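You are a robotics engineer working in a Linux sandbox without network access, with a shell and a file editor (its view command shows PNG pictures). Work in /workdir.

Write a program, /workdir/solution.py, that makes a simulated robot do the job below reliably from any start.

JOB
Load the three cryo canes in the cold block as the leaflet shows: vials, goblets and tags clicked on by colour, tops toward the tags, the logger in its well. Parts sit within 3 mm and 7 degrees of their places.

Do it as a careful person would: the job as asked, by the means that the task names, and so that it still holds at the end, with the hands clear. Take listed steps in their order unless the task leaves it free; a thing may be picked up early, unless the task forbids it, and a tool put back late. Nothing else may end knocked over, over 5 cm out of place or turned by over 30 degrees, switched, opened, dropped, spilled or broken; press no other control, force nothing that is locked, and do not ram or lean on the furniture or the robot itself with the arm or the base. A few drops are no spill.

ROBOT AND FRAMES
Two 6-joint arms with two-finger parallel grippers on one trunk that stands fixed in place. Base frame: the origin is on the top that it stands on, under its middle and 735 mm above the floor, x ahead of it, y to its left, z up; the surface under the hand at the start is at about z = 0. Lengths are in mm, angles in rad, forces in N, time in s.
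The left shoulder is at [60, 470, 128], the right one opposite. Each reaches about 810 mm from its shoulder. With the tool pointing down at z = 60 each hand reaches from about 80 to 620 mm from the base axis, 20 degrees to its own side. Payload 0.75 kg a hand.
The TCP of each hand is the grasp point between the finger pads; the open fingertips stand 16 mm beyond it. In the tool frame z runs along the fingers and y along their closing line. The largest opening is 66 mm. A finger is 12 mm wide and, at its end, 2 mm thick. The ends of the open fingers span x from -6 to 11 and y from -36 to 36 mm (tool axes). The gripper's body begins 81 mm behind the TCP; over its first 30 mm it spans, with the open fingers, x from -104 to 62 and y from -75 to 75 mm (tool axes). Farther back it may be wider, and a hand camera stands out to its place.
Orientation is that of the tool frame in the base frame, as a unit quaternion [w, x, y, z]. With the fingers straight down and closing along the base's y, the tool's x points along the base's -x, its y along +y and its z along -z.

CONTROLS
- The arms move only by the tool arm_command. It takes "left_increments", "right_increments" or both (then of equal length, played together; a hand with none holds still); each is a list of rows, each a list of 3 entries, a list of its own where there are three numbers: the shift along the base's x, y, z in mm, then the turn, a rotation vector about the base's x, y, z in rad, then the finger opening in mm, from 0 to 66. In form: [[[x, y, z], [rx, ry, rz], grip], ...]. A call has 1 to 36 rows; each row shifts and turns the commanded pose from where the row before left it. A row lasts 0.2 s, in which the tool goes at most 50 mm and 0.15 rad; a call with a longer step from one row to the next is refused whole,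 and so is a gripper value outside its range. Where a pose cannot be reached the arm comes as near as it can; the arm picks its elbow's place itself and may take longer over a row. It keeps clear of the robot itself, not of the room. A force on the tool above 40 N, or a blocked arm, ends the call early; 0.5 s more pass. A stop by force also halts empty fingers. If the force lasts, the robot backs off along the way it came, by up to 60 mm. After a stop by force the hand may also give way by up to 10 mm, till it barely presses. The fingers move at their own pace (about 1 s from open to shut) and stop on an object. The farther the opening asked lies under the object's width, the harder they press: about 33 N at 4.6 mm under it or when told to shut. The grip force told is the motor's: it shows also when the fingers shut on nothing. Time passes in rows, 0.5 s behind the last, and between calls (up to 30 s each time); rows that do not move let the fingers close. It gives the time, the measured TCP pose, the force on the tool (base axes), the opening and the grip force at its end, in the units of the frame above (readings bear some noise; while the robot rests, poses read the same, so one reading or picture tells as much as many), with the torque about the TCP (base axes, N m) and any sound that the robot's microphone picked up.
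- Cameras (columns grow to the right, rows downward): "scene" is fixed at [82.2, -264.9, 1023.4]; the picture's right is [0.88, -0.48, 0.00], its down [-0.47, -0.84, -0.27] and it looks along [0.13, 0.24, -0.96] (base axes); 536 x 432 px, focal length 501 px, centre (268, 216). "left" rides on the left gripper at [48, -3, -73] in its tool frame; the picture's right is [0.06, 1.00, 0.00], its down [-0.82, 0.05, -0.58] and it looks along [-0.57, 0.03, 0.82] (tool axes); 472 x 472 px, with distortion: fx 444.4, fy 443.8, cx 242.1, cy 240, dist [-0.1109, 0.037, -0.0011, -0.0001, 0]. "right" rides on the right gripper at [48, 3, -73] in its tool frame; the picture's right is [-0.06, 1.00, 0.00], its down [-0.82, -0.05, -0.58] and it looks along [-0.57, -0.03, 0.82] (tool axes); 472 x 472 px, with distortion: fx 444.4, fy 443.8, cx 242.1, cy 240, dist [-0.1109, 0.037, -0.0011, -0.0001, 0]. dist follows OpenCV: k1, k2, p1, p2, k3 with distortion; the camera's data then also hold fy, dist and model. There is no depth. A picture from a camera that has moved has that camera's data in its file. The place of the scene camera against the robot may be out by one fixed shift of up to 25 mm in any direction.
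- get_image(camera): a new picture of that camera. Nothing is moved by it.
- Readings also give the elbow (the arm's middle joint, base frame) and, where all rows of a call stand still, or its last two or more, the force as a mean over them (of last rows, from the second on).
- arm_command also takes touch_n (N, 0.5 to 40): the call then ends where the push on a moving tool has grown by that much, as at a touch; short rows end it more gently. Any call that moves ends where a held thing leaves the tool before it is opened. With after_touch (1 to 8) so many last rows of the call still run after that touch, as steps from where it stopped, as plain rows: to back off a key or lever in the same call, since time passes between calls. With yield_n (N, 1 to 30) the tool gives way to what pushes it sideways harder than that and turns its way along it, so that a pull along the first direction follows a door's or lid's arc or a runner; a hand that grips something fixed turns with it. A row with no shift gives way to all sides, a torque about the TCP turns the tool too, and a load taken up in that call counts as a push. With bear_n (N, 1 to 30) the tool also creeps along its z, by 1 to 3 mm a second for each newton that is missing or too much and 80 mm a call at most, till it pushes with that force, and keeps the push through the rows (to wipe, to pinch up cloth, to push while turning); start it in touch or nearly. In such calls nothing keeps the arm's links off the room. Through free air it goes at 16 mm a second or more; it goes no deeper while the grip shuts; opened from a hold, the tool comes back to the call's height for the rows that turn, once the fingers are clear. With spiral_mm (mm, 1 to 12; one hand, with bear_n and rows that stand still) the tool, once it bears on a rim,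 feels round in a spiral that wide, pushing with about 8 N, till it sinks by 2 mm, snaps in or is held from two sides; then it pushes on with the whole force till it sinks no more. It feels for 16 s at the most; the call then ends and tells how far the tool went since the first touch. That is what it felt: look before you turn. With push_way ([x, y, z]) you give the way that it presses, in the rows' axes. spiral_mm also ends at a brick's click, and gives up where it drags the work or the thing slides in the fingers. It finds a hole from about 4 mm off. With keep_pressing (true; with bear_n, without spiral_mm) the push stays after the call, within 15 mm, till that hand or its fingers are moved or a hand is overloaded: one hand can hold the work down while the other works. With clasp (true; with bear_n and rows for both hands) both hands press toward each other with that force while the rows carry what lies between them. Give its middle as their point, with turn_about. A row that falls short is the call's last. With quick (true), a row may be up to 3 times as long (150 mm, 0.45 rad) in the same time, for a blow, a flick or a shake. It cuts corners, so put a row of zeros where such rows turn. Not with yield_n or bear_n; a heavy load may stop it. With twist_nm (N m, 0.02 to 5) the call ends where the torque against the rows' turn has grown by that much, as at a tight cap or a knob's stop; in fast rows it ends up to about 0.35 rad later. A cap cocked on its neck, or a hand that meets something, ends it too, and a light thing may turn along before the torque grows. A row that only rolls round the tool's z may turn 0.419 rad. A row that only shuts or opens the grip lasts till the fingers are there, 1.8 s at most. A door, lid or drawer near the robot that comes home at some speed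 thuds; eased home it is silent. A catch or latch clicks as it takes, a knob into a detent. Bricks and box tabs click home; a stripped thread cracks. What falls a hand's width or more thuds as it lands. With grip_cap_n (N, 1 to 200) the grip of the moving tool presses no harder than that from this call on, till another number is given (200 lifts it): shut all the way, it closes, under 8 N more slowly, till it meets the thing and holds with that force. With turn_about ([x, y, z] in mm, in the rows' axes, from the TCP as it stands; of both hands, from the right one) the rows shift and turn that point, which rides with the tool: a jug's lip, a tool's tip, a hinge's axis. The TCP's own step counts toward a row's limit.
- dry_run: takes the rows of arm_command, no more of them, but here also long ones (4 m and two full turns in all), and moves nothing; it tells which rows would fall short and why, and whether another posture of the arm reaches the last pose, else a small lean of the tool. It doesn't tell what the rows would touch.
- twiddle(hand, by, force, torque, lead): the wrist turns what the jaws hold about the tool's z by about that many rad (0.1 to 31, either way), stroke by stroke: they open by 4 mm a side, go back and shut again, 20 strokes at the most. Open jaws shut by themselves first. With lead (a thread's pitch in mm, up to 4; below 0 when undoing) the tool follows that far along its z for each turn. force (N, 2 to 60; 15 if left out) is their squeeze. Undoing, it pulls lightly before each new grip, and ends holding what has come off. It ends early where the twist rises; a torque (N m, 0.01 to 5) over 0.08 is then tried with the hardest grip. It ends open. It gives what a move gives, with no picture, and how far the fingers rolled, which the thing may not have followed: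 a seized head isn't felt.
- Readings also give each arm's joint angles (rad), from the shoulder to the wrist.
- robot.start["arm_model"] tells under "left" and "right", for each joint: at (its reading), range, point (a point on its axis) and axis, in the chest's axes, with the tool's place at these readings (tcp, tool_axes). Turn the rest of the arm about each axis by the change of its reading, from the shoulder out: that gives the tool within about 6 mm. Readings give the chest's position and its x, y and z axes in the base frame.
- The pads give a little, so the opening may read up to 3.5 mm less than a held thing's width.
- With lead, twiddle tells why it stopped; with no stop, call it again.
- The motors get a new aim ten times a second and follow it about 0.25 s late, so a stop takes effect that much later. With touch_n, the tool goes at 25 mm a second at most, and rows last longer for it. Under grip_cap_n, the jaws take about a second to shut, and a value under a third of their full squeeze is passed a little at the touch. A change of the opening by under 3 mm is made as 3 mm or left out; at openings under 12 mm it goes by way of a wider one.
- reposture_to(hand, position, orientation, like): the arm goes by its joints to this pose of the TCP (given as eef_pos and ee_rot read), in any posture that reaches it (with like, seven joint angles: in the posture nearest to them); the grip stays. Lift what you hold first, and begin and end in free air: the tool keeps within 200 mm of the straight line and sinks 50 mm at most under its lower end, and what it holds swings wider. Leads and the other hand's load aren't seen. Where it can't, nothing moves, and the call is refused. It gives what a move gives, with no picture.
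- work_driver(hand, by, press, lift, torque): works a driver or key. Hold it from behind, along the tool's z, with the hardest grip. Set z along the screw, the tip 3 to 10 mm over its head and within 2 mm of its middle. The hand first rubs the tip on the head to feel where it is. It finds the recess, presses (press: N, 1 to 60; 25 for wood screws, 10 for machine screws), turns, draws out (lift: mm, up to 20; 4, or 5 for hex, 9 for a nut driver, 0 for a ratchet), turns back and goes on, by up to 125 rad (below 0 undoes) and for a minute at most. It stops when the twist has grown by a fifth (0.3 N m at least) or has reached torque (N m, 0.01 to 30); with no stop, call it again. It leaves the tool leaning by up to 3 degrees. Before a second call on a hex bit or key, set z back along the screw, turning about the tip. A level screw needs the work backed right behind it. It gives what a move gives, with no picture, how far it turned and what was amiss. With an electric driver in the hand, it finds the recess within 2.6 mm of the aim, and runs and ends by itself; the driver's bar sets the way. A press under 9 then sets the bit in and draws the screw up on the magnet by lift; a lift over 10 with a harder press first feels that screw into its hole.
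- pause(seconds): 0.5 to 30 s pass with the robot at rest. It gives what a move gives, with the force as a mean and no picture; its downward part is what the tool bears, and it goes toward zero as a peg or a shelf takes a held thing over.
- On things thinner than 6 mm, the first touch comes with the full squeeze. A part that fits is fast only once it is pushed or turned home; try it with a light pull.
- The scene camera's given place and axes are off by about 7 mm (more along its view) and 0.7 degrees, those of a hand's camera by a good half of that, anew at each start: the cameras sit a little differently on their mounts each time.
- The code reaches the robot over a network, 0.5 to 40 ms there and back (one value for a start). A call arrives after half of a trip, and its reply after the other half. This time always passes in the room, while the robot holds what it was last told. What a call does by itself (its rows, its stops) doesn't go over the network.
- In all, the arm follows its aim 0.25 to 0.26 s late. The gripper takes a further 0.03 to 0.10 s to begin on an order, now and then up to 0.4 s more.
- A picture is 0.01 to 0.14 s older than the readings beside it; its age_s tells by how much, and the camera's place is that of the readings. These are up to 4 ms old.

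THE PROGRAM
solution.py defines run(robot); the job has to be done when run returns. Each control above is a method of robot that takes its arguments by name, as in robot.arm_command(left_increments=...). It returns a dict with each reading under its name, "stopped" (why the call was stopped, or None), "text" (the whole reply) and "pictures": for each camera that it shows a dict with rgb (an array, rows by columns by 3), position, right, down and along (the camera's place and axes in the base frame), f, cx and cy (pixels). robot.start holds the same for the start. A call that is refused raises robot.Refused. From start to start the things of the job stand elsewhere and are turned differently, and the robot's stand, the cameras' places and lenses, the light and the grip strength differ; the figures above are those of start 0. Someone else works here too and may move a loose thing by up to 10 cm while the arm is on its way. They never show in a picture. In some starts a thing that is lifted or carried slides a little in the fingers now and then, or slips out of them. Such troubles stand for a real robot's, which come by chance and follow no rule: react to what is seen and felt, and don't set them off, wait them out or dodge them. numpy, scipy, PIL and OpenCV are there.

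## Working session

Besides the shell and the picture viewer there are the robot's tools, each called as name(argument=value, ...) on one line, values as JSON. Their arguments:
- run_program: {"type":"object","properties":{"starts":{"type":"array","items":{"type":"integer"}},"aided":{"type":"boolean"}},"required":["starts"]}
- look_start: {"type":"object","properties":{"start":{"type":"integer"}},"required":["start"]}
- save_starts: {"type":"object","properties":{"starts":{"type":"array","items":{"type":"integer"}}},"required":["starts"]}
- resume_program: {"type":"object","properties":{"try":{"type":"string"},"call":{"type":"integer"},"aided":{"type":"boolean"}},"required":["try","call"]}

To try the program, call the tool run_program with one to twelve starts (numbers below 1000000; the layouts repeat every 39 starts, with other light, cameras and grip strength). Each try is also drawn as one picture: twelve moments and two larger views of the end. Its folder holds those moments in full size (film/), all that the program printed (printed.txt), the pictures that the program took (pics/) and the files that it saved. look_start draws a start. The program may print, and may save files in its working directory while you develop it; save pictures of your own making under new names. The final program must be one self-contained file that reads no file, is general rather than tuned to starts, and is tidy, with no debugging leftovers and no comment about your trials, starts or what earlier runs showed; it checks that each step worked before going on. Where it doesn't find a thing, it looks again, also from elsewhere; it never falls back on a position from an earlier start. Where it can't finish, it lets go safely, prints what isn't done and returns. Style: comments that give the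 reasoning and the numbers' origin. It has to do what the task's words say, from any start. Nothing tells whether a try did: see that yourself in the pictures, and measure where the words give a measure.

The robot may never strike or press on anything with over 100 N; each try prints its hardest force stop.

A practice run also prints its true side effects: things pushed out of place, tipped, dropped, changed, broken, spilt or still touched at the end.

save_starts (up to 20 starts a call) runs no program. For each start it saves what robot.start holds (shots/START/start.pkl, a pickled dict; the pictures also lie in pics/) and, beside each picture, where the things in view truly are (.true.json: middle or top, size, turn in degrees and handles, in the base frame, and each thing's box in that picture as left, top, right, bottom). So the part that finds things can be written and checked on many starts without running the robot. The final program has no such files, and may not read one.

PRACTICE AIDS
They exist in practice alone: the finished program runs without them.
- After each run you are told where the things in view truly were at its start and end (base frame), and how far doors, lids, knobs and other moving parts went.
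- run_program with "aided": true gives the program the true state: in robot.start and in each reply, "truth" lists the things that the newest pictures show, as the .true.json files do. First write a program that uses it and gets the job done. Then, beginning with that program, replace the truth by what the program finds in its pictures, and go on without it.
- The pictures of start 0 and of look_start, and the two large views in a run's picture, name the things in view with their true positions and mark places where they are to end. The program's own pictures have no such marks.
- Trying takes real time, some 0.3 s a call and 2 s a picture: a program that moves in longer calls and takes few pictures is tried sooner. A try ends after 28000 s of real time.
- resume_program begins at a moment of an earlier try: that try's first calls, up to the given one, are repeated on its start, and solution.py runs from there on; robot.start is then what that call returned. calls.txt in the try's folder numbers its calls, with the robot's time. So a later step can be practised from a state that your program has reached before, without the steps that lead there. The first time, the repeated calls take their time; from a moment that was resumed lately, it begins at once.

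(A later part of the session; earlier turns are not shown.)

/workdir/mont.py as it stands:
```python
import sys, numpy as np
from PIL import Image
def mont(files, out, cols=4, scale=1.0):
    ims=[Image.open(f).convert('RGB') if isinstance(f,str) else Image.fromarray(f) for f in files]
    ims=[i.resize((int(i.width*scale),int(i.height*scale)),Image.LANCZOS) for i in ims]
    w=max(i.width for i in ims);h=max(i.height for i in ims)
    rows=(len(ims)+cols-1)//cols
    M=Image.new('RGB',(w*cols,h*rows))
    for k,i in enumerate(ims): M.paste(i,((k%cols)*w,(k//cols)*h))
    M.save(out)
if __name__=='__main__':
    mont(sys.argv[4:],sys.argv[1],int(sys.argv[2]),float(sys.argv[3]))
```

```bash
cd /workdir; python3 - <<'E'
import json,pickle
for s in range(40):
    T=json.load(open(f'shots/{s}/pics/000_scene.true.json'))['things']
    d=pickle.load(open(f'shots/{s}/start.pkl','rb'))
    print(s,'L',d['left_eef_pos'],'R',d['right_eef_pos'],'cam',d['pictures']['scene']['position'],d['pictures']['scene']['f'],'chest',d['chest position'], 'f',d['pictures']['left']['f'],d['pictures']['right']['f'])
    print('   ',' | '.join(f"{t['name'].replace('temperature ','').replace('straw ','')} {int(t['centre'][0])},{int(t['centre'][1])},{int(t['centre'][2])} y{int(t['yaw'])}" for t in T if 'vial' not in t['name']))
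E
```

```text
0 L [316.9, 153.5, 225.2] R [337.8, -100.7, 256.7] cam [  82.2 -264.9 1023.4] 500.6 chest [-0.0, -0.0, 128.1] f 444.4 444.4
    red cane 325,-325,22 y180 | blue cane 325,-365,22 y180 | green cane 325,-285,22 y180 | logger 419,-230,31 y-72 | goblet 397,-415,14 y180 | red tag 365,15,15 y-90
1 L [345.4, 359.0, 279.0] R [289.6, 0.6, 228.3] cam [  34.9  -47.6 1047.7] 522.8 chest [0.1, 0.0, 128.0] f 444.4 444.4
    red cane 325,-225,22 y180 | blue cane 325,-265,22 y180 | green cane 325,-185,22 y180 | logger 456,-85,31 y-12 | goblet 397,-315,14 y180 | red tag 349,127,15 y42
2 L [322.8, 141.4, 225.5] R [272.5, -92.2, 273.7] cam [-124.3 -226.2 1412.4] 593.5 chest [-0.0, -0.0, 128.0] f 444.4 444.4
    red cane 325,-325,22 y180 | blue cane 325,-365,22 y180 | green cane 325,-285,22 y180 | logger 410,-212,31 y-4 | goblet 255,-493,11 y117 | goblet 403,-457,14 y129
3 L [272.1, 226.4, 304.9] R [288.0, -15.3, 224.0] cam [-315.   550.1  703.1] 550.0 chest [-0.1, 0.1, 128.2] f 444.4 444.4
    red cane 325,-225,22 y180 | blue cane 325,-265,22 y180 | green cane 325,-185,22 y180 | logger 383,1,31 y-148 | goblet 257,-315,14 y180 | goblet 397,-315,14 y180
4 L [313.0, 278.5, 334.6] R [288.8, 1.0, 224.3] cam [   1.7 -447.   913. ] 483.8 chest [0.2, 0.1, 128.0] f 444.4 444.4
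    red cane 325,-225,22 y180 | blue cane 325,-265,22 y180 | green cane 325,-185,22 y180 | logger 438,-103,31 y-2 | goblet 201,-346,14 y-170 | goblet 374,-368,13 y88
5 L [295.2, 296.9, 277.8] R [288.9, 3.0, 222.3] cam [ -78.3  -70.9 1069.3] 582.6 chest [-0.0, -0.0, 127.9] f 444.4 444.4
    red cane 325,-225,22 y180 | blue cane 325,-265,22 y180 | green cane 325,-185,22 y180 | logger 434,-30,31 y57 | goblet 446,-355,14 y-161 | red tag 368,94,15 y-168
6 L [276.3, 314.4, 350.4] R [350.8, -39.5, 224.0] cam [ -21.7  143.8 1067.8] 549.9 chest [-0.2, -0.1, 128.0] f 444.4 444.4
    red cane 325,-225,22 y180 | blue cane 325,-265,22 y180 | green cane 325,-185,22 y180 | logger 449,-79,31 y-9 | goblet 252,-382,12 y-72 | goblet 459,-366,14 y-73
7 L [356.6, 216.0, 225.7] R [326.9, -131.7, 225.3] cam [-248.5  545.9  614.5] 495.1 chest [0.0, 0.0, 127.9] f 444.4 444.4
    red cane 325,-325,22 y180 | blue cane 325,-365,22 y180 | green cane 325,-285,22 y180 | logger 412,-165,31 y-152 | goblet 249,-457,14 y90 | goblet 397,-415,14 y180
8 L [316.1, 156.7, 225.0] R [268.8, -103.8, 282.0] cam [-201.   432.9  799.1] 513.4 chest [-0.1, 0.1, 127.9] f 444.4 444.4
    red cane 325,-325,22 y180 | blue cane 325,-365,22 y180 | green cane 325,-285,22 y180 | logger 412,-162,31 y119 | goblet 241,-431,14 y41 | goblet 397,-415,14 y180
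9 L [305.6, 381.6, 293.1] R [395.1, -469.8, 203.1] cam [-144.2 -505.4  858.2] 487.3 chest [-0.1, -0.0, 127.9] f 444.4 444.4
    red cane 325,-225,22 y180 | blue cane 325,-265,22 y180 | green cane 325,-185,22 y180 | logger 447,-98,31 y-100 | goblet 257,-371,13 y-58 | goblet 448,-343,14 y156
10 L [362.5, 206.5, 225.5] R [319.2, -151.0, 275.1] cam [-192.5  536.2 1205.3] 593.5 chest [-0.1, -0.1, 128.0] f 444.4 444.4
    red cane 325,-325,22 y180 | blue cane 325,-365,22 y180 | green cane 325,-285,22 y180 | logger 435,-162,31 y156 | goblet 257,-415,14 y180 | goblet 430,-416,15 y-173 | red tag 365,15,15 y-90
11 L [419.4, 395.5, 260.2] R [284.5, -44.0, 255.2] cam [-233.7 -510.5 1149.9] 593.5 chest [0.1, -0.1, 128.0] f 444.4 444.4
    red cane 325,-225,22 y180 | blue cane 325,-265,22 y180 | green cane 325,-185,22 y180 | logger 354,-77,31 y11 | goblet 257,-315,14 y180 | goblet 397,-315,14 y180
12 L [340.1, 92.2, 224.6] R [295.7, -193.9, 301.8] cam [-14.5 299.8 923.6] 547.1 chest [0.1, -0.0, 127.8] f 444.4 444.4
    red cane 325,-425,22 y180 | blue cane 325,-465,22 y180 | green cane 325,-385,22 y180 | logger 475,-312,31 y-101 | goblet 245,-616,6 y37 | goblet 424,-543,14 y-156
13 L [319.6, 148.9, 225.0] R [326.7, -131.6, 225.5] cam [ -40.8  -72.4 1014.5] 575.0 chest [-0.1, -0.1, 127.9] f 444.4 444.4
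    red cane 325,-325,22 y180 | blue cane 325,-365,22 y180 | green cane 325,-285,22 y180 | logger 412,-155,31 y172 | goblet 217,-442,14 y-120 | goblet 397,-415,14 y180
14 L [318.7, 151.2, 225.8] R [275.2, -85.2, 280.5] cam [100.8 737.9 402.4] 539.1 chest [0.0, 0.1, 128.0] f 444.4 444.4
    red cane 325,-325,22 y180 | blue cane 325,-365,22 y180 | green cane 325,-285,22 y180 | logger 464,-233,31 y163 | goblet 311,-547,6 y39 | goblet 397,-415,14 y180
15 L [319.7, 148.9, 249.6] R [324.3, -138.4, 224.9] cam [ -67.3  -80.6 1084.5] 550.9 chest [-0.0, -0.0, 127.8] f 444.4 444.4
    red cane 325,-325,22 y180 | blue cane 325,-365,22 y180 | green cane 325,-285,22 y180 | logger 434,-183,31 y-24 | goblet 257,-415,14 y180 | goblet 360,-531,6 y-20
16 L [376.0, 462.8, 271.2] R [394.7, -470.0, 202.7] cam [ -92.1  207.3 1054.9] 544.0 chest [-0.1, 0.0, 127.9] f 444.4 444.4
    red cane 325,-175,22 y180 | blue cane 325,-215,22 y180 | green cane 325,-135,22 y180 | logger 428,25,31 y-145 | goblet 255,-243,14 y2 | goblet 413,-308,14 y-78
17 L [288.4, 355.8, 303.0] R [394.9, -470.9, 203.0] cam [ -85.1   61.2 1044.1] 497.6 chest [-0.0, 0.1, 127.9] f 444.4 444.4
    red cane 325,-175,22 y180 | blue cane 325,-215,22 y180 | green cane 325,-135,22 y180 | logger 438,-48,31 y108 | goblet 299,-321,6 y3 | goblet 459,-305,14 y-30
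18 L [366.3, 287.2, 254.7] R [287.6, -25.5, 224.0] cam [ -99.    60.8 1088.8] 579.6 chest [-0.1, 0.0, 128.0] f 444.4 444.4
    red cane 325,-225,22 y180 | blue cane 325,-265,22 y180 | green cane 325,-185,22 y180 | logger 358,-31,31 y133 | goblet 236,-351,14 y-37 | goblet 434,-352,14 y-16
19 L [358.3, 213.5, 225.6] R [327.1, -130.2, 224.9] cam [-205.   528.5  703.3] 513.3 chest [-0.2, -0.0, 127.9] f 444.4 444.4
    red cane 325,-325,22 y180 | blue cane 325,-365,22 y180 | green cane 325,-285,22 y180 | logger 447,-157,31 y85 | goblet 257,-415,14 y180 | goblet 397,-415,14 y180
20 L [366.8, 198.9, 225.7] R [278.7, -74.2, 260.6] cam [ -94.9    8.5 1374.9] 593.5 chest [0.1, -0.0, 128.0] f 444.4 444.4
    red cane 325,-325,22 y180 | blue cane 325,-365,22 y180 | green cane 325,-285,22 y180 | logger 399,-178,31 y-141 | goblet 397,-415,14 y180 | red tag 365,15,15 y-90
21 L [384.1, 441.3, 285.9] R [394.8, -470.3, 202.7] cam [-148.4 -164.8 1425.3] 593.5 chest [-0.0, 0.0, 128.0] f 444.4 444.4
    red cane 325,-175,22 y180 | blue cane 325,-215,22 y180 | green cane 325,-135,22 y180 | logger 414,-65,31 y177 | goblet 219,-370,6 y170 | goblet 409,-314,14 y65
22 L [245.5, 339.5, 348.1] R [394.8, -470.4, 202.8] cam [ -95.1 -461.1  952.6] 485.3 chest [-0.0, -0.1, 127.9] f 444.4 444.4
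    red cane 325,-175,22 y-180 | blue cane 325,-215,22 y-180 | green cane 325,-135,22 y-180 | logger 447,-36,31 y-124 | goblet 251,-320,13 y118 | goblet 376,-367,6 y137
23 L [387.4, 321.5, 270.0] R [342.3, -85.6, 224.7] cam [-199.   439.1  852.8] 565.9 chest [-0.1, -0.0, 128.0] f 444.4 444.4
    red cane 325,-275,22 y180 | blue cane 325,-315,22 y180 | green cane 325,-235,22 y180 | logger 356,-177,31 y-142 | goblet 257,-365,14 y-180 | goblet 471,-400,14 y-138
24 L [375.1, 386.0, 298.0] R [288.9, -11.8, 223.7] cam [ -58.7 -513.2  905.9] 487.5 chest [0.1, -0.2, 128.0] f 444.4 444.4
    red cane 325,-225,22 y180 | blue cane 325,-265,22 y180 | green cane 325,-185,22 y180 | logger 448,-114,31 y-12 | goblet 230,-342,14 y14 | goblet 438,-337,14 y-140
25 L [304.9, 286.9, 326.3] R [395.1, -469.3, 203.1] cam [-205.  -459.9  844.2] 477.0 chest [-0.0, -0.0, 128.0] f 444.4 444.4
    red cane 325,-225,22 y180 | blue cane 325,-265,22 y180 | green cane 325,-185,22 y180 | logger 388,-122,31 y76 | goblet 265,-427,6 y170 | goblet 456,-347,14 y26
26 L [337.9, 358.7, 252.1] R [287.7, -24.7, 224.6] cam [-266.3  479.6  693.5] 593.5 chest [0.1, 0.1, 128.0] f 444.4 444.4
    red cane 325,-225,22 y180 | blue cane 325,-265,22 y180 | green cane 325,-185,22 y180 | logger 442,-82,31 y108 | goblet 267,-410,6 y-9 | goblet 401,-334,14 y-44
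27 L [348.1, 55.2, 223.4] R [279.0, -217.7, 298.1] cam [  59.3 -248.2 1064.8] 553.1 chest [-0.0, 0.1, 128.1] f 444.4 444.4
    red cane 325,-425,22 y180 | blue cane 325,-465,22 y180 | green cane 325,-385,22 y180 | logger 387,-319,31 y76 | goblet 218,-545,14 y49 | goblet 425,-537,14 y166
28 L [353.2, 429.8, 331.3] R [394.7, -470.2, 202.7] cam [ -30.2  115.7 1094. ] 368.4 chest [-0.1, -0.0, 128.1] f 444.4 444.4
    red cane 325,-175,22 y180 | blue cane 325,-215,22 y180 | green cane 325,-135,22 y180 | logger 390,-16,31 y-28 | goblet 313,-403,6 y40 | goblet 380,-319,13 y-96
29 L [303.8, 287.1, 272.1] R [287.9, -16.6, 223.9] cam [  48.6 -154.  1063.2] 443.0 chest [-0.0, 0.0, 128.0] f 444.4 444.4
    red cane 325,-225,22 y180 | blue cane 325,-265,22 y180 | green cane 325,-185,22 y180 | logger 356,-131,31 y-103 | goblet 383,-355,14 y-180 | red tag 347,116,15 y106
30 L [390.1, 324.1, 256.2] R [289.0, 0.9, 227.9] cam [-101.8 -511.   846.1] 510.5 chest [0.1, 0.0, 128.0] f 444.4 444.4
    red cane 325,-225,22 y180 | blue cane 325,-265,22 y180 | green cane 325,-185,22 y180 | logger 435,-131,31 y-127 | goblet 222,-352,14 y-130 | goblet 425,-347,14 y-21
31 L [376.1, 352.6, 225.9] R [287.3, -22.9, 224.1] cam [ 10.5 545.6 841.9] 593.5 chest [-0.0, 0.1, 128.2] f 444.4 444.4
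    red cane 325,-225,22 y180 | blue cane 325,-265,22 y180 | green cane 325,-185,22 y180 | logger 430,-10,31 y-156 | goblet 257,-315,14 y180 | goblet 397,-315,14 y180 | red tag 394,71,15 y-130
32 L [389.4, 342.8, 249.6] R [289.1, -2.7, 224.0] cam [ 58.5 841.4 492.1] 551.3 chest [-0.2, -0.0, 128.1] f 444.4 444.4
    red cane 325,-225,22 y180 | blue cane 325,-265,22 y180 | green cane 325,-185,22 y180 | logger 433,-149,31 y-146 | goblet 257,-315,14 y180 | goblet 417,-340,14 y-12
33 L [308.0, 172.8, 258.0] R [281.7, -61.6, 264.6] cam [-353.   501.3  453.5] 593.5 chest [0.1, -0.1, 127.9] f 444.4 444.4
    red cane 325,-325,22 y-180 | blue cane 325,-365,22 y-180 | green cane 325,-285,22 y-180 | logger 373,-229,31 y62 | goblet 282,-463,14 y87 | goblet 419,-414,14 y177
34 L [338.4, 245.5, 267.8] R [286.2, -40.4, 261.2] cam [ -64.9   68.2 1026.6] 542.6 chest [0.1, 0.0, 127.8] f 444.4 444.4
    red cane 325,-225,22 y180 | blue cane 325,-265,22 y180 | green cane 325,-185,22 y180 | logger 406,-130,31 y114 | goblet 291,-375,13 y101 | goblet 397,-315,14 y180
35 L [386.9, 312.6, 225.8] R [349.6, -46.9, 224.2] cam [-159.1 -464.6  877.7] 510.3 chest [0.0, -0.0, 127.9] f 444.4 444.4
    red cane 325,-225,22 y180 | blue cane 325,-265,22 y180 | green cane 325,-185,22 y180 | logger 352,-111,31 y-56 | goblet 280,-405,11 y-119 | goblet 397,-315,14 y180
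36 L [301.5, 290.6, 334.4] R [348.7, -56.6, 223.9] cam [-215.7 -496.   679.2] 443.5 chest [0.1, -0.0, 128.0] f 444.4 444.4
    red cane 325,-225,22 y180 | blue cane 325,-265,22 y180 | green cane 325,-185,22 y180 | logger 396,-50,31 y-57 | goblet 173,-339,14 y159 | goblet 416,-315,14 y0
37 L [332.7, 371.9, 318.1] R [288.8, -11.7, 223.6] cam [-105.2 -478.3  889.3] 503.0 chest [0.0, -0.1, 128.0] f 444.4 444.4
    red cane 325,-225,22 y180 | blue cane 325,-265,22 y180 | green cane 325,-185,22 y180 | logger 369,-128,31 y-93 | goblet 257,-315,14 y180 | goblet 388,-357,14 y25
38 L [369.5, 342.1, 248.3] R [288.0, -20.4, 224.2] cam [-1.109e+02  9.000e-01  1.004e+03] 593.5 chest [-0.1, 0.0, 128.1] f 444.4 444.4
    red cane 325,-225,22 y180 | blue cane 325,-265,22 y180 | green cane 325,-185,22 y180 | logger 372,-3,31 y-83 | goblet 257,-315,14 y180 | goblet 397,-315,14 y180
39 L [323.0, 140.2, 225.1] R [321.0, -145.4, 252.5] cam [-65.7 -20.2 636.4] 232.9 chest [0.1, 0.1, 127.9] f 444.4 444.4
    red cane 325,-325,22 y180 | blue cane 325,-365,22 y180 | green cane 325,-285,22 y180 | logger 419,-230,31 y-72 | goblet 243,-424,14 y35 | goblet 397,-415,14 y180
```

```bash
cd /workdir; python3 - <<'E'
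import json,pickle
for s in range(40):
    T=json.load(open(f'shots/{s}/pics/000_scene.true.json'))['things']
    dy=[t for t in T if t['name']=='red cane'][0]['centre'][1]+225
    print(s,int(dy),' '.join(f"{t['name'][0]}{int(t['centre'][0])},{int(t['centre'][1]-dy)},{int(t['centre'][2])}/{int(t['yaw'])}" for t in T if 'vial' in t['name']))
E
cat > solution.py <<'E'
import numpy as np
from scipy.spatial.transform import Rotation as Rot

def q2R(q): return Rot.from_quat([q[1],q[2],q[3],q[0]]).as_matrix()
DOWN=np.diag([-1.,1,-1])
def pose(yaw=0,pitch=0):
    return Rot.from_euler('z',yaw,degrees=True).as_matrix()@Rot.from_euler('y',-pitch,degrees=True).as_matrix()@DOWN

def run(robot):
    st=robot.start
    cmd={h:[np.array(st[h+'_eef_pos']),q2R(st[h+'_ee_rot'])] for h in('left','right')}
    def go(h,p,R,g=66):
        p=np.array(p,float)
        d=p-cmd[h][0]; rv=Rot.from_matrix(R@cmd[h][1].T).as_rotvec()
        n=int(max(1,np.ceil(np.linalg.norm(d)/35),np.ceil(np.linalg.norm(rv)/.12)))
        rows=[[list(d/n),list(rv/n),g]]*n+[[[0,0,0],[0,0,0],g]]*2
        r=robot.arm_command(**{h+'_increments':rows})
        cmd[h]=[p,R]
        print(h,p,'->',r[h+'_eef_pos'],np.degrees(Rot.from_matrix(q2R(r[h+'_ee_rot'])@R.T).as_rotvec()).round(1),r['stopped'],r[h+'_contact_force'],list(r['pictures']),r['clock'])
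        return r
    def pic(h):
        r=robot.get_image(camera=h)
        print('pic',r['clock'],[ (t['name'],t['centre']) for t in r.get('truth',[])][:0])
        return r
    go('left',[300,400,280],pose())
    r=go('right',[330,0,200],pose(0,20)); print(r['text']); r=pic('right'); print(r['text']); print(r.keys()); print(r.get('truth'))
    go('right',[400,-90,200],pose(0,25)); pic('right')
    go('right',[400,50,200],pose(0,25)); pic('right')
    go('right',[400,50,120],pose(0,25)); pic('right')
    go('right',[400,-90,120],pose(0,25)); pic('right')
    go('right',[230,-60,170],pose(0,-20)); pic('right')
    go('right',[220,-90,80],pose(0,-10)); pic('right')
    go('right',[260,-225,200],pose(0,-20)); pic('right')
    go('right',[400,-225,80],pose(0,0)); pic('right')
    go('right',[300,-225,80],pose(0,0)); pic('right')
    go('right',[400,-280,70],pose(90,0)); pic('right')
    go('right',[400,-240,55],pose(90,20)); pic('right')
    go('right',[300,-240,55],pose(90,20)); pic('right')
    go('right',[210,-240,55],pose(90,20)); pic('right')
    go('right',[300,-400,200],pose(0,0))
    go('left',[230,120,80],pose(0,-10)); pic('left')
    go('left',[330,127,50],pose(0,0)); pic('left')
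    go('left',[300,235,45],pose(0,0)); pic('left')
    go('left',[300,420,250],pose(0,0)); pic('scene')
E
```

```text
0 -100 r180,267,14/-125 r272,315,14/90 r314,235,14/-90 r382,323,14/108 r425,297,14/102 b175,355,14/-23 b273,220,14/90 b314,315,14/-90 b379,241,14/86 b456,241,14/-21
1 0 r176,268,14/76 r272,315,14/90 r314,235,14/-90 r338,344,14/2 r398,315,14/-90 b223,360,14/165 b272,235,14/-90 b288,396,14/-153 b356,235,14/90 b402,204,14/25
2 -100 r137,226,6/-92 r247,397,14/-169 r314,235,14/-90 r356,315,14/-90 r407,408,12/80 b196,344,14/25 b272,235,14/-90 b296,310,14/-89 b356,235,14/90 b398,235,14/-90
3 0 r162,256,12/178 r257,377,14/-161 r314,235,14/-90 r356,315,14/-90 r388,376,14/-119 b194,318,14/78 b272,235,14/-90 b301,316,14/-36 b356,235,14/90 b398,235,14/-90
4 0 r230,235,14/-90 r272,315,14/90 r314,235,14/-90 r352,369,14/68 r393,393,14/-106 b216,382,14/-115 b272,235,14/-90 b296,383,14/170 b356,235,14/90 b516,226,6/36
5 0 r177,236,14/145 r272,315,14/90 r314,235,14/-90 r356,315,14/-90 r449,318,14/36 b211,368,14/139 b272,235,14/-90 b314,315,14/-90 b356,235,14/90 b449,190,14/71
6 0 r228,202,14/-9 r272,315,14/90 r314,235,14/-90 r334,368,14/-170 r430,393,14/-107 b217,388,14/-32 b272,235,14/-90 b314,315,14/-90 b356,235,14/90 b464,293,14/-40
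7 -100 r208,237,14/-16 r288,392,14/154 r314,235,14/-90 r351,375,14/-15 r459,365,14/-133 b158,430,6/60 b272,235,14/-90 b314,315,14/-90 b356,235,14/90 b472,266,14/34
8 -100 r172,273,14/147 r272,315,14/90 r314,235,14/-90 r355,357,14/138 r438,387,14/157 b156,341,6/-86 b272,235,14/-90 b291,433,6/39 b356,235,14/90 b449,272,14/-22
9 0 r188,259,14/65 r285,412,12/108 r314,235,14/-90 r380,303,14/70 r413,397,14/-167 b173,339,14/102 b268,205,14/-174 b321,397,14/164 b356,235,14/90 b464,278,14/-14
10 -100 r230,235,14/-90 r276,285,14/0 r314,235,14/-90 r356,315,14/-90 r447,367,14/-105 b219,367,14/-33 b272,235,14/-90 b367,206,14/45 b416,201,14/79
11 0 r230,235,14/-90 r290,372,14/-158 r314,235,14/-90 r356,315,14/-90 r511,336,6/130 b213,344,14/31 b272,235,14/-90 b314,315,14/-90 b356,235,14/90 b420,201,14/23
12 -200 r194,253,14/-89 r272,315,14/90 r314,235,14/-90 r356,315,14/-90 r404,410,12/86 b231,373,14/20 b272,217,14/-83 b319,398,14/-50 b356,235,14/90 b447,229,14/90
13 -100 r230,235,14/-90 r243,417,11/-118 r314,235,14/-90 r340,409,12/106 r469,360,14/-21 b230,315,14/-90 b272,235,14/-90 b305,405,13/89 b378,278,14/154 b471,272,14/-148
14 -100 r230,235,14/-90 r272,315,14/90 r314,235,14/-90 r377,381,14/90 r420,372,14/68 b182,296,14/67 b272,235,14/-90 b315,361,14/138 b356,235,14/90 b464,224,14/92
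15 -100 r201,298,14/-106 r272,315,14/90 r314,235,14/-90 r356,315,14/-90 r398,315,14/-90 b208,429,6/38 b272,235,14/-90 b314,315,14/-90 b356,235,14/90 b467,270,14/-15
16 50 r224,264,14/179 r291,455,6/-19 r314,235,14/-90 r409,390,14/-40 r464,294,14/-32 b196,357,14/-167 b272,235,14/-90 b340,413,6/178 b356,235,14/90 b438,224,14/33
17 50 r230,235,14/-90 r272,315,14/90 r314,235,14/-90 r331,396,14/-68 r443,318,14/90 b175,276,14/-128 b272,235,14/-90 b314,315,14/-90 b356,235,14/90 b471,251,14/179
18 0 r120,248,6/102 r337,455,6/-48 r314,235,14/-90 r356,315,14/-90 r452,274,14/-141 b193,354,14/-53 b272,235,14/-90 b314,315,14/-90 b356,235,14/90 b398,235,14/-90
19 -100 r206,250,14/142 r272,315,14/90 r314,235,14/-90 r356,315,14/-90 r450,398,14/-74 b221,373,14/162 b272,235,14/-90 b333,409,6/4 b356,235,14/90 b449,256,14/-131
20 -100 r198,232,14/133 r272,315,14/90 r314,235,14/-90 r356,315,14/-90 r396,383,14/48 b151,317,6/91 b272,235,14/-90 b294,411,6/-178 b356,235,14/90 b458,272,14/-35
21 50 r224,205,14/-14 r272,405,13/-82 r314,235,14/-90 r356,315,14/-90 r467,328,14/52 b189,379,14/93 b272,235,14/-90 b358,474,6/166 b356,235,14/90 b417,211,14/-104
22 50 r230,235,14/-90 r272,315,14/90 r314,235,14/-90 r336,388,14/-161 r426,447,6/-41 b185,321,14/44 b272,235,14/-90 b314,315,14/-90 b356,235,14/90 b416,253,14/83
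23 -50 r218,227,14/-135 r258,376,14/-60 r314,235,14/-90 r336,377,14/-47 r487,314,13/-17 b230,315,14/-90 b272,235,14/-90 b314,315,14/-90 b373,283,14/68 b467,246,14/-59
24 0 r173,228,14/-16 r272,337,14/-89 r314,235,14/-90 r356,315,14/-90 r439,316,14/-140 b177,359,14/-111 b272,235,14/-90 b314,315,14/-90 b356,235,14/90 b398,235,14/-90
25 0 r230,235,14/-90 r272,315,14/90 r314,235,14/-90 r356,315,14/-90 r485,351,13/-171 b226,383,14/-159 b272,235,14/-90 b307,379,14/130 b356,235,14/90 b428,253,14/-26
26 0 r230,235,14/-90 r251,375,14/-99 r314,235,14/-90 r361,348,14/144 r437,311,14/24 b230,315,14/-90 b272,235,14/-90 b314,315,14/-90 b356,235,14/90 b489,265,12/9
27 -200 r230,235,14/-90 r274,397,14/61 r314,235,14/-90 r372,350,14/-72 r429,350,14/-2 b152,346,11/150 b272,235,14/-90 b314,315,14/-90 b356,235,14/90 b438,260,14/-15
28 50 r190,298,14/-169 r294,385,14/94 r314,235,14/-90 r404,344,14/0 r474,359,14/-90 b228,394,14/171 b272,235,14/-90 b314,315,14/-90 b356,235,14/90 b418,211,14/-135
29 0 r177,255,14/-62 r272,315,14/90 r314,235,14/-90 r356,315,14/-90 r456,365,14/96 b200,352,14/118 b272,235,14/-90 b318,387,14/-171 b356,235,14/90 b452,232,14/-22
30 0 r230,235,14/-90 r280,364,14/105 r314,235,14/-90 r381,368,14/21 r434,309,14/-83 b186,332,14/-6 b272,235,14/-90 b341,306,14/58 b356,235,14/90 b453,246,14/-121
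31 0 r230,235,14/-90 r314,235,14/-90 r376,364,14/-163 r398,315,14/-90 b229,376,14/-105 b272,235,14/-90 b302,373,14/78 b356,235,14/90 b523,298,6/-87
32 0 r177,215,14/-51 r272,315,14/90 r314,235,14/-90 r356,315,14/-90 r443,353,14/-33 b205,305,14/82 b272,235,14/-90 b314,315,14/-90 b356,235,14/90 b398,235,14/-90
33 -100 r230,235,14/-90 r281,366,14/168 r314,235,14/-90 r348,398,14/-140 r514,350,6/115 b232,396,14/-101 b272,235,14/-90 b314,315,14/-90 b383,290,14/-51 b436,217,14/-50
34 0 r202,220,14/-153 r272,315,14/90 r314,235,14/-90 r356,315,14/-90 r457,309,14/86 b230,315,14/-90 b272,235,14/-90 b314,315,14/-90 b356,235,14/90 b425,186,14/-180
35 0 r180,275,14/63 r255,389,14/-115 r314,235,14/-90 r356,315,14/-90 r425,333,14/45 b208,391,14/111 b272,235,14/-90 b309,386,14/123 b356,235,14/90 b398,235,14/-90
36 0 r230,235,14/-90 r272,315,14/90 r314,235,14/-90 r356,315,14/-90 r517,305,6/-141 b220,360,14/159 b272,235,14/-90 b295,368,14/-163 b356,235,14/90 b447,250,14/151
37 0 r186,277,14/-102 r245,347,14/-67 r314,235,14/-90 r352,396,14/137 r456,334,14/-14 b188,362,14/55 b272,235,14/-90 b291,329,14/-101 b356,235,14/90 b398,235,14/-90
38 0 r188,217,14/91 r284,415,6/5 r314,235,14/-90 r374,376,14/-144 r460,304,14/35 b200,366,14/43 b272,235,14/-90 b314,315,14/-90 b356,235,14/90 b461,224,14/67
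39 -100 r180,267,14/-125 r272,315,14/90 r314,235,14/-90 r382,323,14/108 r425,297,14/102 b175,355,14/-23 b273,220,14/90 b314,315,14/-90 b379,241,14/86 b456,241,14/-21
```

run_program(starts=[1], aided=true)

```text
start 1: the program crashed; ended at 3 s after 3 calls; force stops 0; side effects: none; picture: runs/004_start1/film.png
truly, at the start (base frame, mm): red cane middle [325.0, -225.0, 22.0], turned 180.0 degrees; blue cane middle [325.0, -265.0, 22.0], turned 180.0 degrees; green cane middle [325.0, -185.0, 22.0], turned 180.0 degrees; temperature logger middle [456.0, -85.0, 31.0], turned -12.0 degrees; red vial middle [176.0, 268.0, 14.0], turned 76.0 degrees; red vial middle [272.0, 315.0, 14.0], turned 90.0 degrees; red vial middle [314.0, 235.0, 14.0], turned -90.0 degrees; red vial middle [338.0, 344.0, 14.0], turned 2.0 degrees; red vial middle [398.0, 315.0, 14.0], turned -90.0 degrees; blue vial middle [223.0, 360.0, 14.0], turned 165.0 degrees; blue vial middle [272.0, 235.0, 14.0], turned -90.0 degrees; blue vial middle [288.0, 396.0, 14.0], turned -153.0 degrees; blue vial middle [356.0, 235.0, 14.0], turned 90.0 degrees; blue vial middle [402.0, 204.0, 14.0], turned 25.0 degrees; straw goblet middle [397.0, -315.0, 14.0], turned 180.0 degrees; red tag middle [349.0, 127.0, 15.0], turned 42.0 degrees
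truly, at the end (base frame, mm): red cane middle [325.0, -225.0, 22.0], turned 180.0 degrees; blue cane middle [325.0, -265.0, 22.0], turned 180.0 degrees; green cane middle [325.0, -185.0, 22.0], turned 180.0 degrees; temperature logger middle [456.0, -85.0, 31.0], turned -12.0 degrees; red vial middle [176.0, 268.0, 14.0], turned 76.0 degrees; red vial middle [272.0, 315.0, 14.0], turned 90.0 degrees; red vial middle [314.0, 235.0, 14.0], turned -90.0 degrees; red vial middle [338.0, 344.0, 14.0], turned 2.0 degrees; red vial middle [398.0, 315.0, 14.0], turned -90.0 degrees; blue vial middle [223.0, 360.0, 14.0], turned 165.0 degrees; blue vial middle [272.0, 235.0, 14.0], turned -90.0 degrees; blue vial middle [288.0, 396.0, 14.0], turned -153.0 degrees; blue vial middle [356.0, 235.0, 14.0], turned 90.0 degrees; blue vial middle [402.0, 204.0, 14.0], turned 25.0 degrees; straw goblet middle [397.0, -315.0, 14.0], turned 180.0 degrees; red tag middle [349.0, 127.0, 15.0], turned 42.0 degrees
left [300. 400. 280.] -> [302.6, 399.3, 279.1] [ 0.   0.2 -0.1] None [6.3, -2.2, 3.7] [] 1.3
right [330.   0. 200.] -> [329.7, 0.4, 190.7] [-1.1  0.7  0.5] None [7.6, 17.8, 5.2] [] 2.9
clock: 2.9
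left_eef_pos: [302.6, 399.3, 279.1]
left_ee_rot: [-0.002, 0.001, 1.0, 0.0]
left_contact_force: [7.2, -2.5, 3.5]
left_mean force: [6.34, -2.36, 3.25]
left_wrist_torque: [-0.02, -0.23, 0.05]
left_opening: 65.9
left_grip_force: 0.0
left_joint angles: [0.283, -0.337, 0.0, 1.745, 0.0, 1.735, 0.279]
left_elbow: [19.0, 482.1, 431.1]
right_eef_pos: [329.7, 0.4, 190.7]
right_ee_rot: [0.168, -0.006, 0.986, -0.009]
right_contact_force: [7.6, 17.8, 5.2]
right_mean force: [7.73, 17.88, 4.02]
right_wrist_torque: [-0.22, 0.18, -0.03]
right_opening: 65.9
right_grip_force: 0.1
right_joint angles: [1.164, 0.597, 0.0, 0.852, -0.314, 1.571, 1.133]
right_elbow: [146.1, -270.1, 343.0]
right joints allow a turn about the tool's z of: [1.92, -4.189]
chest position: [0.1, 0.0, 128.0]
chest axes: [[1.0, 0.0, 0.0], [0.0, 1.0, 0.0], [0.0, 0.0, 1.0]]
Traceback (most recent call last):
  File "solution.py", line 26, in run
    r=go('right',[330,0,200],pose(0,20)); print(r['text']); r=pic('right'); print(r['text']); print(r.keys()); print(r.get('truth'))
                                                              ~~~^^^^^^^^^
  File "solution.py", line 23, in pic
    print('pic',r['clock'],[ (t['name'],t['centre']) for t in r.get('truth',[])][:0])
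                ~^^^^^^^^^
KeyError: 'clock'
```

```bash
cd /workdir; sed -i "s/print('pic',r\['clock'\],.*/print('pic')/" solution.py; ls -R runs/004_start1 | head -40; cat runs/004_start1/calls.txt | cut -c1-300
```

```text
runs/004_start1:
calls.txt
film
film.png
pics
printed.txt
solution.py

runs/004_start1/film:
00_0s.png
01_0s.png
02_0s.png
03_0s.png
04_0s.png
05_0s.png
06_3s.png
07_3s.png
08_3s.png
09_3s.png
10_3s.png
11_3s.png

runs/004_start1/pics:
000_left.json
000_left.png
000_right.json
000_right.png
000_scene.json
000_scene.png
003_right.json
003_right.png
1 1.3 s arm_command
2 2.9 s arm_command
3 2.9 s get_image
```

run_program(starts=[1], aided=true)

```text
start 1: the program ran to its end; ended at 40 s after 38 calls; force stops 0; side effects: none; picture: runs/005_start1/film.png
truly, at the start (base frame, mm): red cane middle [325.0, -225.0, 22.0], turned 180.0 degrees; blue cane middle [325.0, -265.0, 22.0], turned 180.0 degrees; green cane middle [325.0, -185.0, 22.0], turned 180.0 degrees; temperature logger middle [456.0, -85.0, 31.0], turned -12.0 degrees; red vial middle [176.0, 268.0, 14.0], turned 76.0 degrees; red vial middle [272.0, 315.0, 14.0], turned 90.0 degrees; red vial middle [314.0, 235.0, 14.0], turned -90.0 degrees; red vial middle [338.0, 344.0, 14.0], turned 2.0 degrees; red vial middle [398.0, 315.0, 14.0], turned -90.0 degrees; blue vial middle [223.0, 360.0, 14.0], turned 165.0 degrees; blue vial middle [272.0, 235.0, 14.0], turned -90.0 degrees; blue vial middle [288.0, 396.0, 14.0], turned -153.0 degrees; blue vial middle [356.0, 235.0, 14.0], turned 90.0 degrees; blue vial middle [402.0, 204.0, 14.0], turned 25.0 degrees; straw goblet middle [397.0, -315.0, 14.0], turned 180.0 degrees; red tag middle [349.0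, 127.0, 15.0], turned 42.0 degrees
truly, at the end (base frame, mm): red cane middle [325.0, -225.0, 22.0], turned 180.0 degrees; blue cane middle [325.0, -265.0, 22.0], turned 180.0 degrees; green cane middle [325.0, -185.0, 22.0], turned 180.0 degrees; temperature logger middle [456.0, -85.0, 31.0], turned -12.0 degrees; red vial middle [176.0, 268.0, 14.0], turned 76.0 degrees; red vial middle [272.0, 315.0, 14.0], turned 90.0 degrees; red vial middle [314.0, 235.0, 14.0], turned -90.0 degrees; red vial middle [338.0, 344.0, 14.0], turned 2.0 degrees; red vial middle [398.0, 315.0, 14.0], turned -90.0 degrees; blue vial middle [223.0, 360.0, 14.0], turned 165.0 degrees; blue vial middle [272.0, 235.0, 14.0], turned -90.0 degrees; blue vial middle [288.0, 396.0, 14.0], turned -153.0 degrees; blue vial middle [356.0, 235.0, 14.0], turned 90.0 degrees; blue vial middle [402.0, 204.0, 14.0], turned 25.0 degrees; straw goblet middle [245.0, -369.0, 13.0], turned 95.0 degrees; straw goblet middle [397.0, -315.0, 14.0], turned 180.0 degrees
t': 3, 'foot_top_z': [8.0, 21.0]}, {'name': 'blue vial', 'centre': [288.0, 396.0, 14.0], 'size': [47.0, 13.0, 13.0], 'yaw': -153.0, 'tilt': 11, 'foot_top_z': [7.0, 22.0]}, {'name': 'blue vial', 'centre': [356.0, 235.0, 14.0], 'size': [47.0, 13.0, 13.0], 'yaw': 90.0, 'tilt': 3, 'foot_top_z': [8.0, 21.0]}, {'name': 'blue vial', 'centre': [402.0, 204.0, 14.0], 'size': [47.0, 13.0, 13.0], 'yaw': 25.0, 'tilt': 11, 'foot_top_z': [7.0, 22.0]}, {'name': 'straw goblet', 'centre': [397.0, -315.0, 14.0], 'size': [118.0, 13.0, 13.0], 'yaw': 180.0, 'tilt': 4, 'foot_top_z': [8.0, 21.0]}, {'name': 'red tag', 'centre': [349.0, 127.0, 15.0], 'size': [16.0, 16.0, 14.0], 'yaw': 42.0, 'tilt': 0, 'foot_top_z': [8.0, 22.0]}]
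right [400. -90. 200.] -> [399.1, -90.5, 193.3] [-0.8  1.  -0.2] None [7.6, 12.2, 2.9] [] 4.6
pic
right [400.  50. 200.] -> [399.0, 18.6, 200.2] [0.1 0.2 0.5] None [-2.1, -4.4, 0.8] [] 6.1
pic
right [400.  50. 120.] -> [398.7, 16.3, 105.4] [-1.2  1.1  0.3] None [10.6, 20.1, 1.2] [] 7.8
pic
right [400. -90. 120.] -> [398.2, -122.7, 115.1] [-0.5  0.9  0.1] None [7.3, 10.1, -0.4] [] 9.5
pic
right [230. -60. 170.] -> [229.4, -94.2, 174.5] [ 0.2 -0.4 -0.3] None [-5.5, -8.3, -3.4] [] 11.9
pic
right [220. -90.  80.] -> [218.9, -123.7, 80.0] [-0.3  0.6 -0.3] None [6.1, 8.6, -0.6] [] 13.4
pic
right [ 260. -225.  200.] -> [259.5, -257.8, 201.9] [ 0.1  0.7 -0.5] None [-0.7, 0.3, -5.2] [] 15.6
pic
right [ 400. -225.   80.] -> [398.2, -257.3, 88.2] [ 1.1 -0.1  0.1] None [1.0, 0.1, 3.8] [] 17.7
pic
right [ 300. -225.   80.] -> [299.0, -258.3, 83.0] [ 0.3  0.7 -0.1] None [7.1, 5.5, -0.2] [] 19.3
pic
right [ 400. -280.   70.] -> [394.4, -312.2, 75.0] [ 0.3  1.8 -0.2] None [-7.9, -3.3, -0.3] [] 23.0
pic
right [ 400. -240.   55.] -> [398.1, -270.8, 64.0] [0.2 1.7 0.5] None [1.7, 0.0, 4.2] [] 24.6
pic
right [ 300. -240.   55.] -> [298.0, -273.2, 59.6] [-0.2  2.3  0.6] None [7.7, 3.5, -1.2] [] 26.1
pic
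right [ 210. -240.   55.] -> [207.2, -273.6, 62.6] [-0.   2.   0.5] None [7.0, 4.1, -0.3] [] 27.6
pic
right [ 300. -400.  200.] -> [295.9, -431.0, 206.1] [ 1.  -0.1  0.3] None [-5.2, -1.0, -3.7] [] 31.4
left [230. 120.  80.] -> [228.2, 124.3, 79.7] [ 0.4 -0.4 -0.2] None [-4.3, 7.0, 0.8] [] 34.5
pic
left [330. 127.  50.] -> [325.3, 130.3, 48.3] [0.5 0.  0.1] None [-5.1, 6.9, 0.8] [] 36.1
pic
left [300. 235.  45.] -> [296.2, 235.5, 42.1] [0.6 0.3 0. ] None [5.8, -5.4, -3.0] [] 37.8
pic
left [300. 420. 250.] -> [298.2, 419.0, 245.4] [0.  0.6 0. ] None [1.2, -0.5, -4.1] [] 40.4
pic
```

```bash
cd /workdir; ls runs/005_start1/pics/*.png; python3 mont.py v/a.png 2 1.7 runs/005_start1/pics/{003,005,007,009}_right.png; cat runs/005_start1/pics/005_right.json
```

```text
runs/005_start1/pics/000_left.png
runs/005_start1/pics/000_right.png
runs/005_start1/pics/000_scene.png
runs/005_start1/pics/003_right.png
runs/005_start1/pics/005_right.png
runs/005_start1/pics/008_right.png
runs/005_start1/pics/010_right.png
runs/005_start1/pics/012_right.png
runs/005_start1/pics/015_right.png
runs/005_start1/pics/017_right.png
runs/005_start1/pics/019_right.png
runs/005_start1/pics/022_right.png
runs/005_start1/pics/024_right.png
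runs/005_start1/pics/027_right.png
runs/005_start1/pics/029_right.png
runs/005_start1/pics/031_right.png
runs/005_start1/pics/033_right.png
runs/005_start1/pics/037_left.png
runs/005_start1/pics/039_left.png
runs/005_start1/pics/042_left.png
runs/005_start1/pics/044_scene.png
{"position": [325.3, -86.8, 240.0], "right": [0.0555, 0.9984, 0.0099], "down": [0.512, -0.037, 0.8582], "along": [0.8572, -0.0426, -0.5132], "f": 444.4, "cx": 242.1, "cy": 240.0, "fy": 443.8, "dist": [-0.1109, 0.037, -0.0011, -0.0001, 0], "model": "radial", "age_s": 0.095}Traceback (most recent call last):
  File "/workdir/mont.py", line 12, in <module>
    mont(sys.argv[4:],sys.argv[1],int(sys.argv[2]),float(sys.argv[3]))
    ~~~~^^^^^^^^^^^^^^^^^^^^^^^^^^^^^^^^^^^^^^^^^^^^^^^^^^^^^^^^^^^^^^
  File "/workdir/mont.py", line 4, in mont
    ims=[Image.open(f).convert('RGB') if isinstance(f,str) else Image.fromarray(f) for f in files]
         ~~~~~~~~~~^^^
    fp = builtins.open(filename, "rb")
FileNotFoundError: [Errno 2] No such file or directory: 'runs/005_start1/pics/007_right.png'
```

View /workdir/v/a.png

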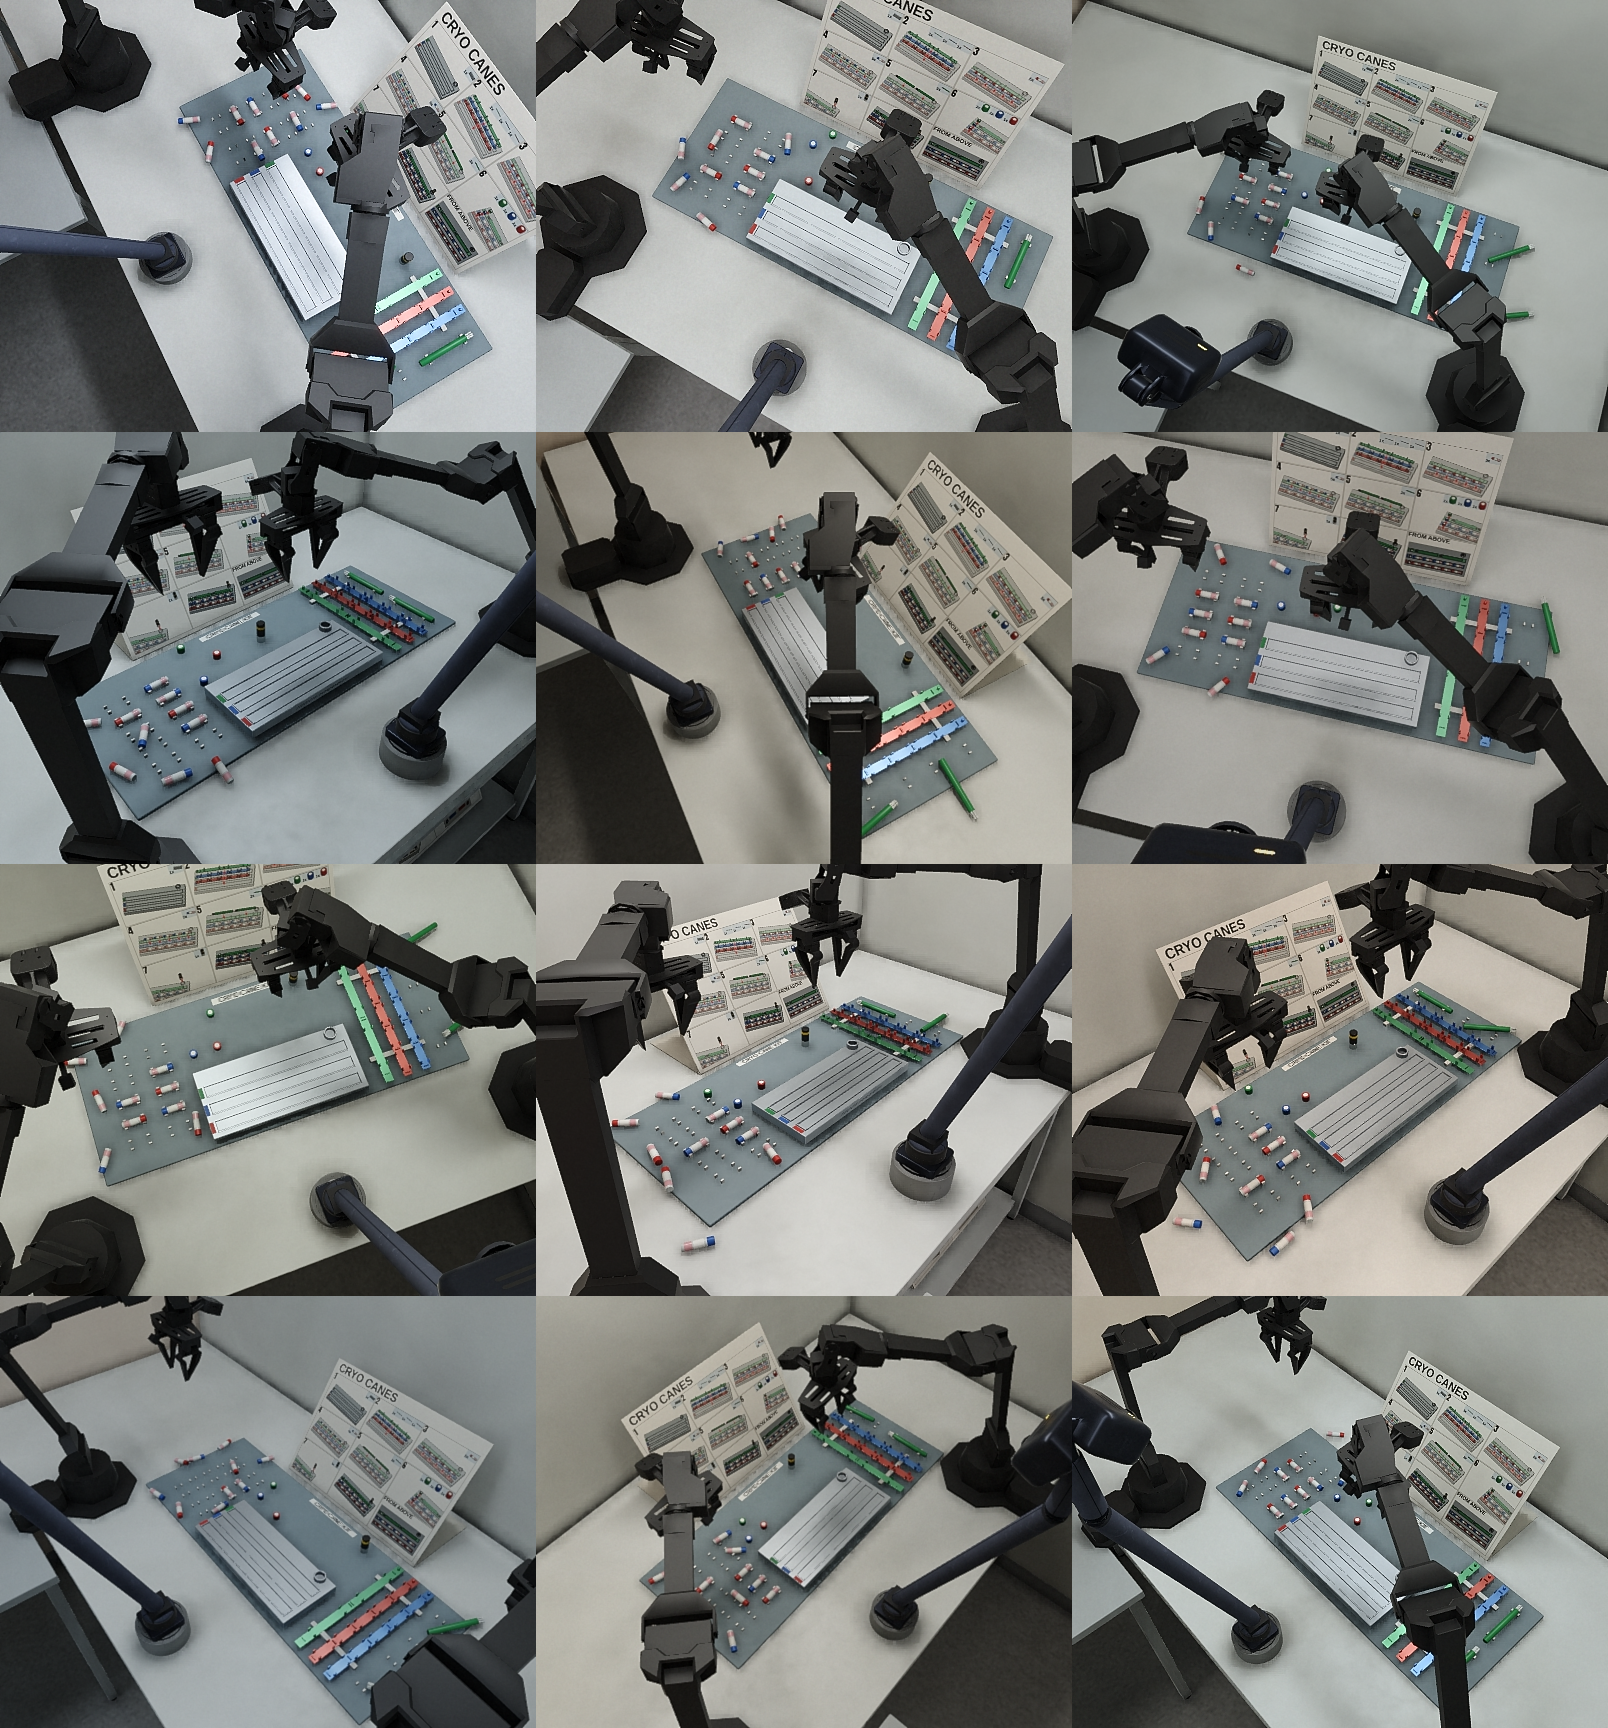

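```bash
cd /workdir; python3 - <<'E'
from mont import mont
from PIL import Image
import numpy as np
f=lambda n:np.array(Image.open(f'runs/005_start1/pics/{n:03d}_right.png').convert('RGB'))[::-1,::-1].copy()
mont([f(n) for n in (8,5,10,12)],'v/leaf.png',2,1.6)
mont([f(n) for n in (15,17,19,22)],'v/c.png',2,1.6)
mont([f(n) for n in (24,29,31,33)],'v/d.png',2,1.6)
E
```

```text
(no output)
```

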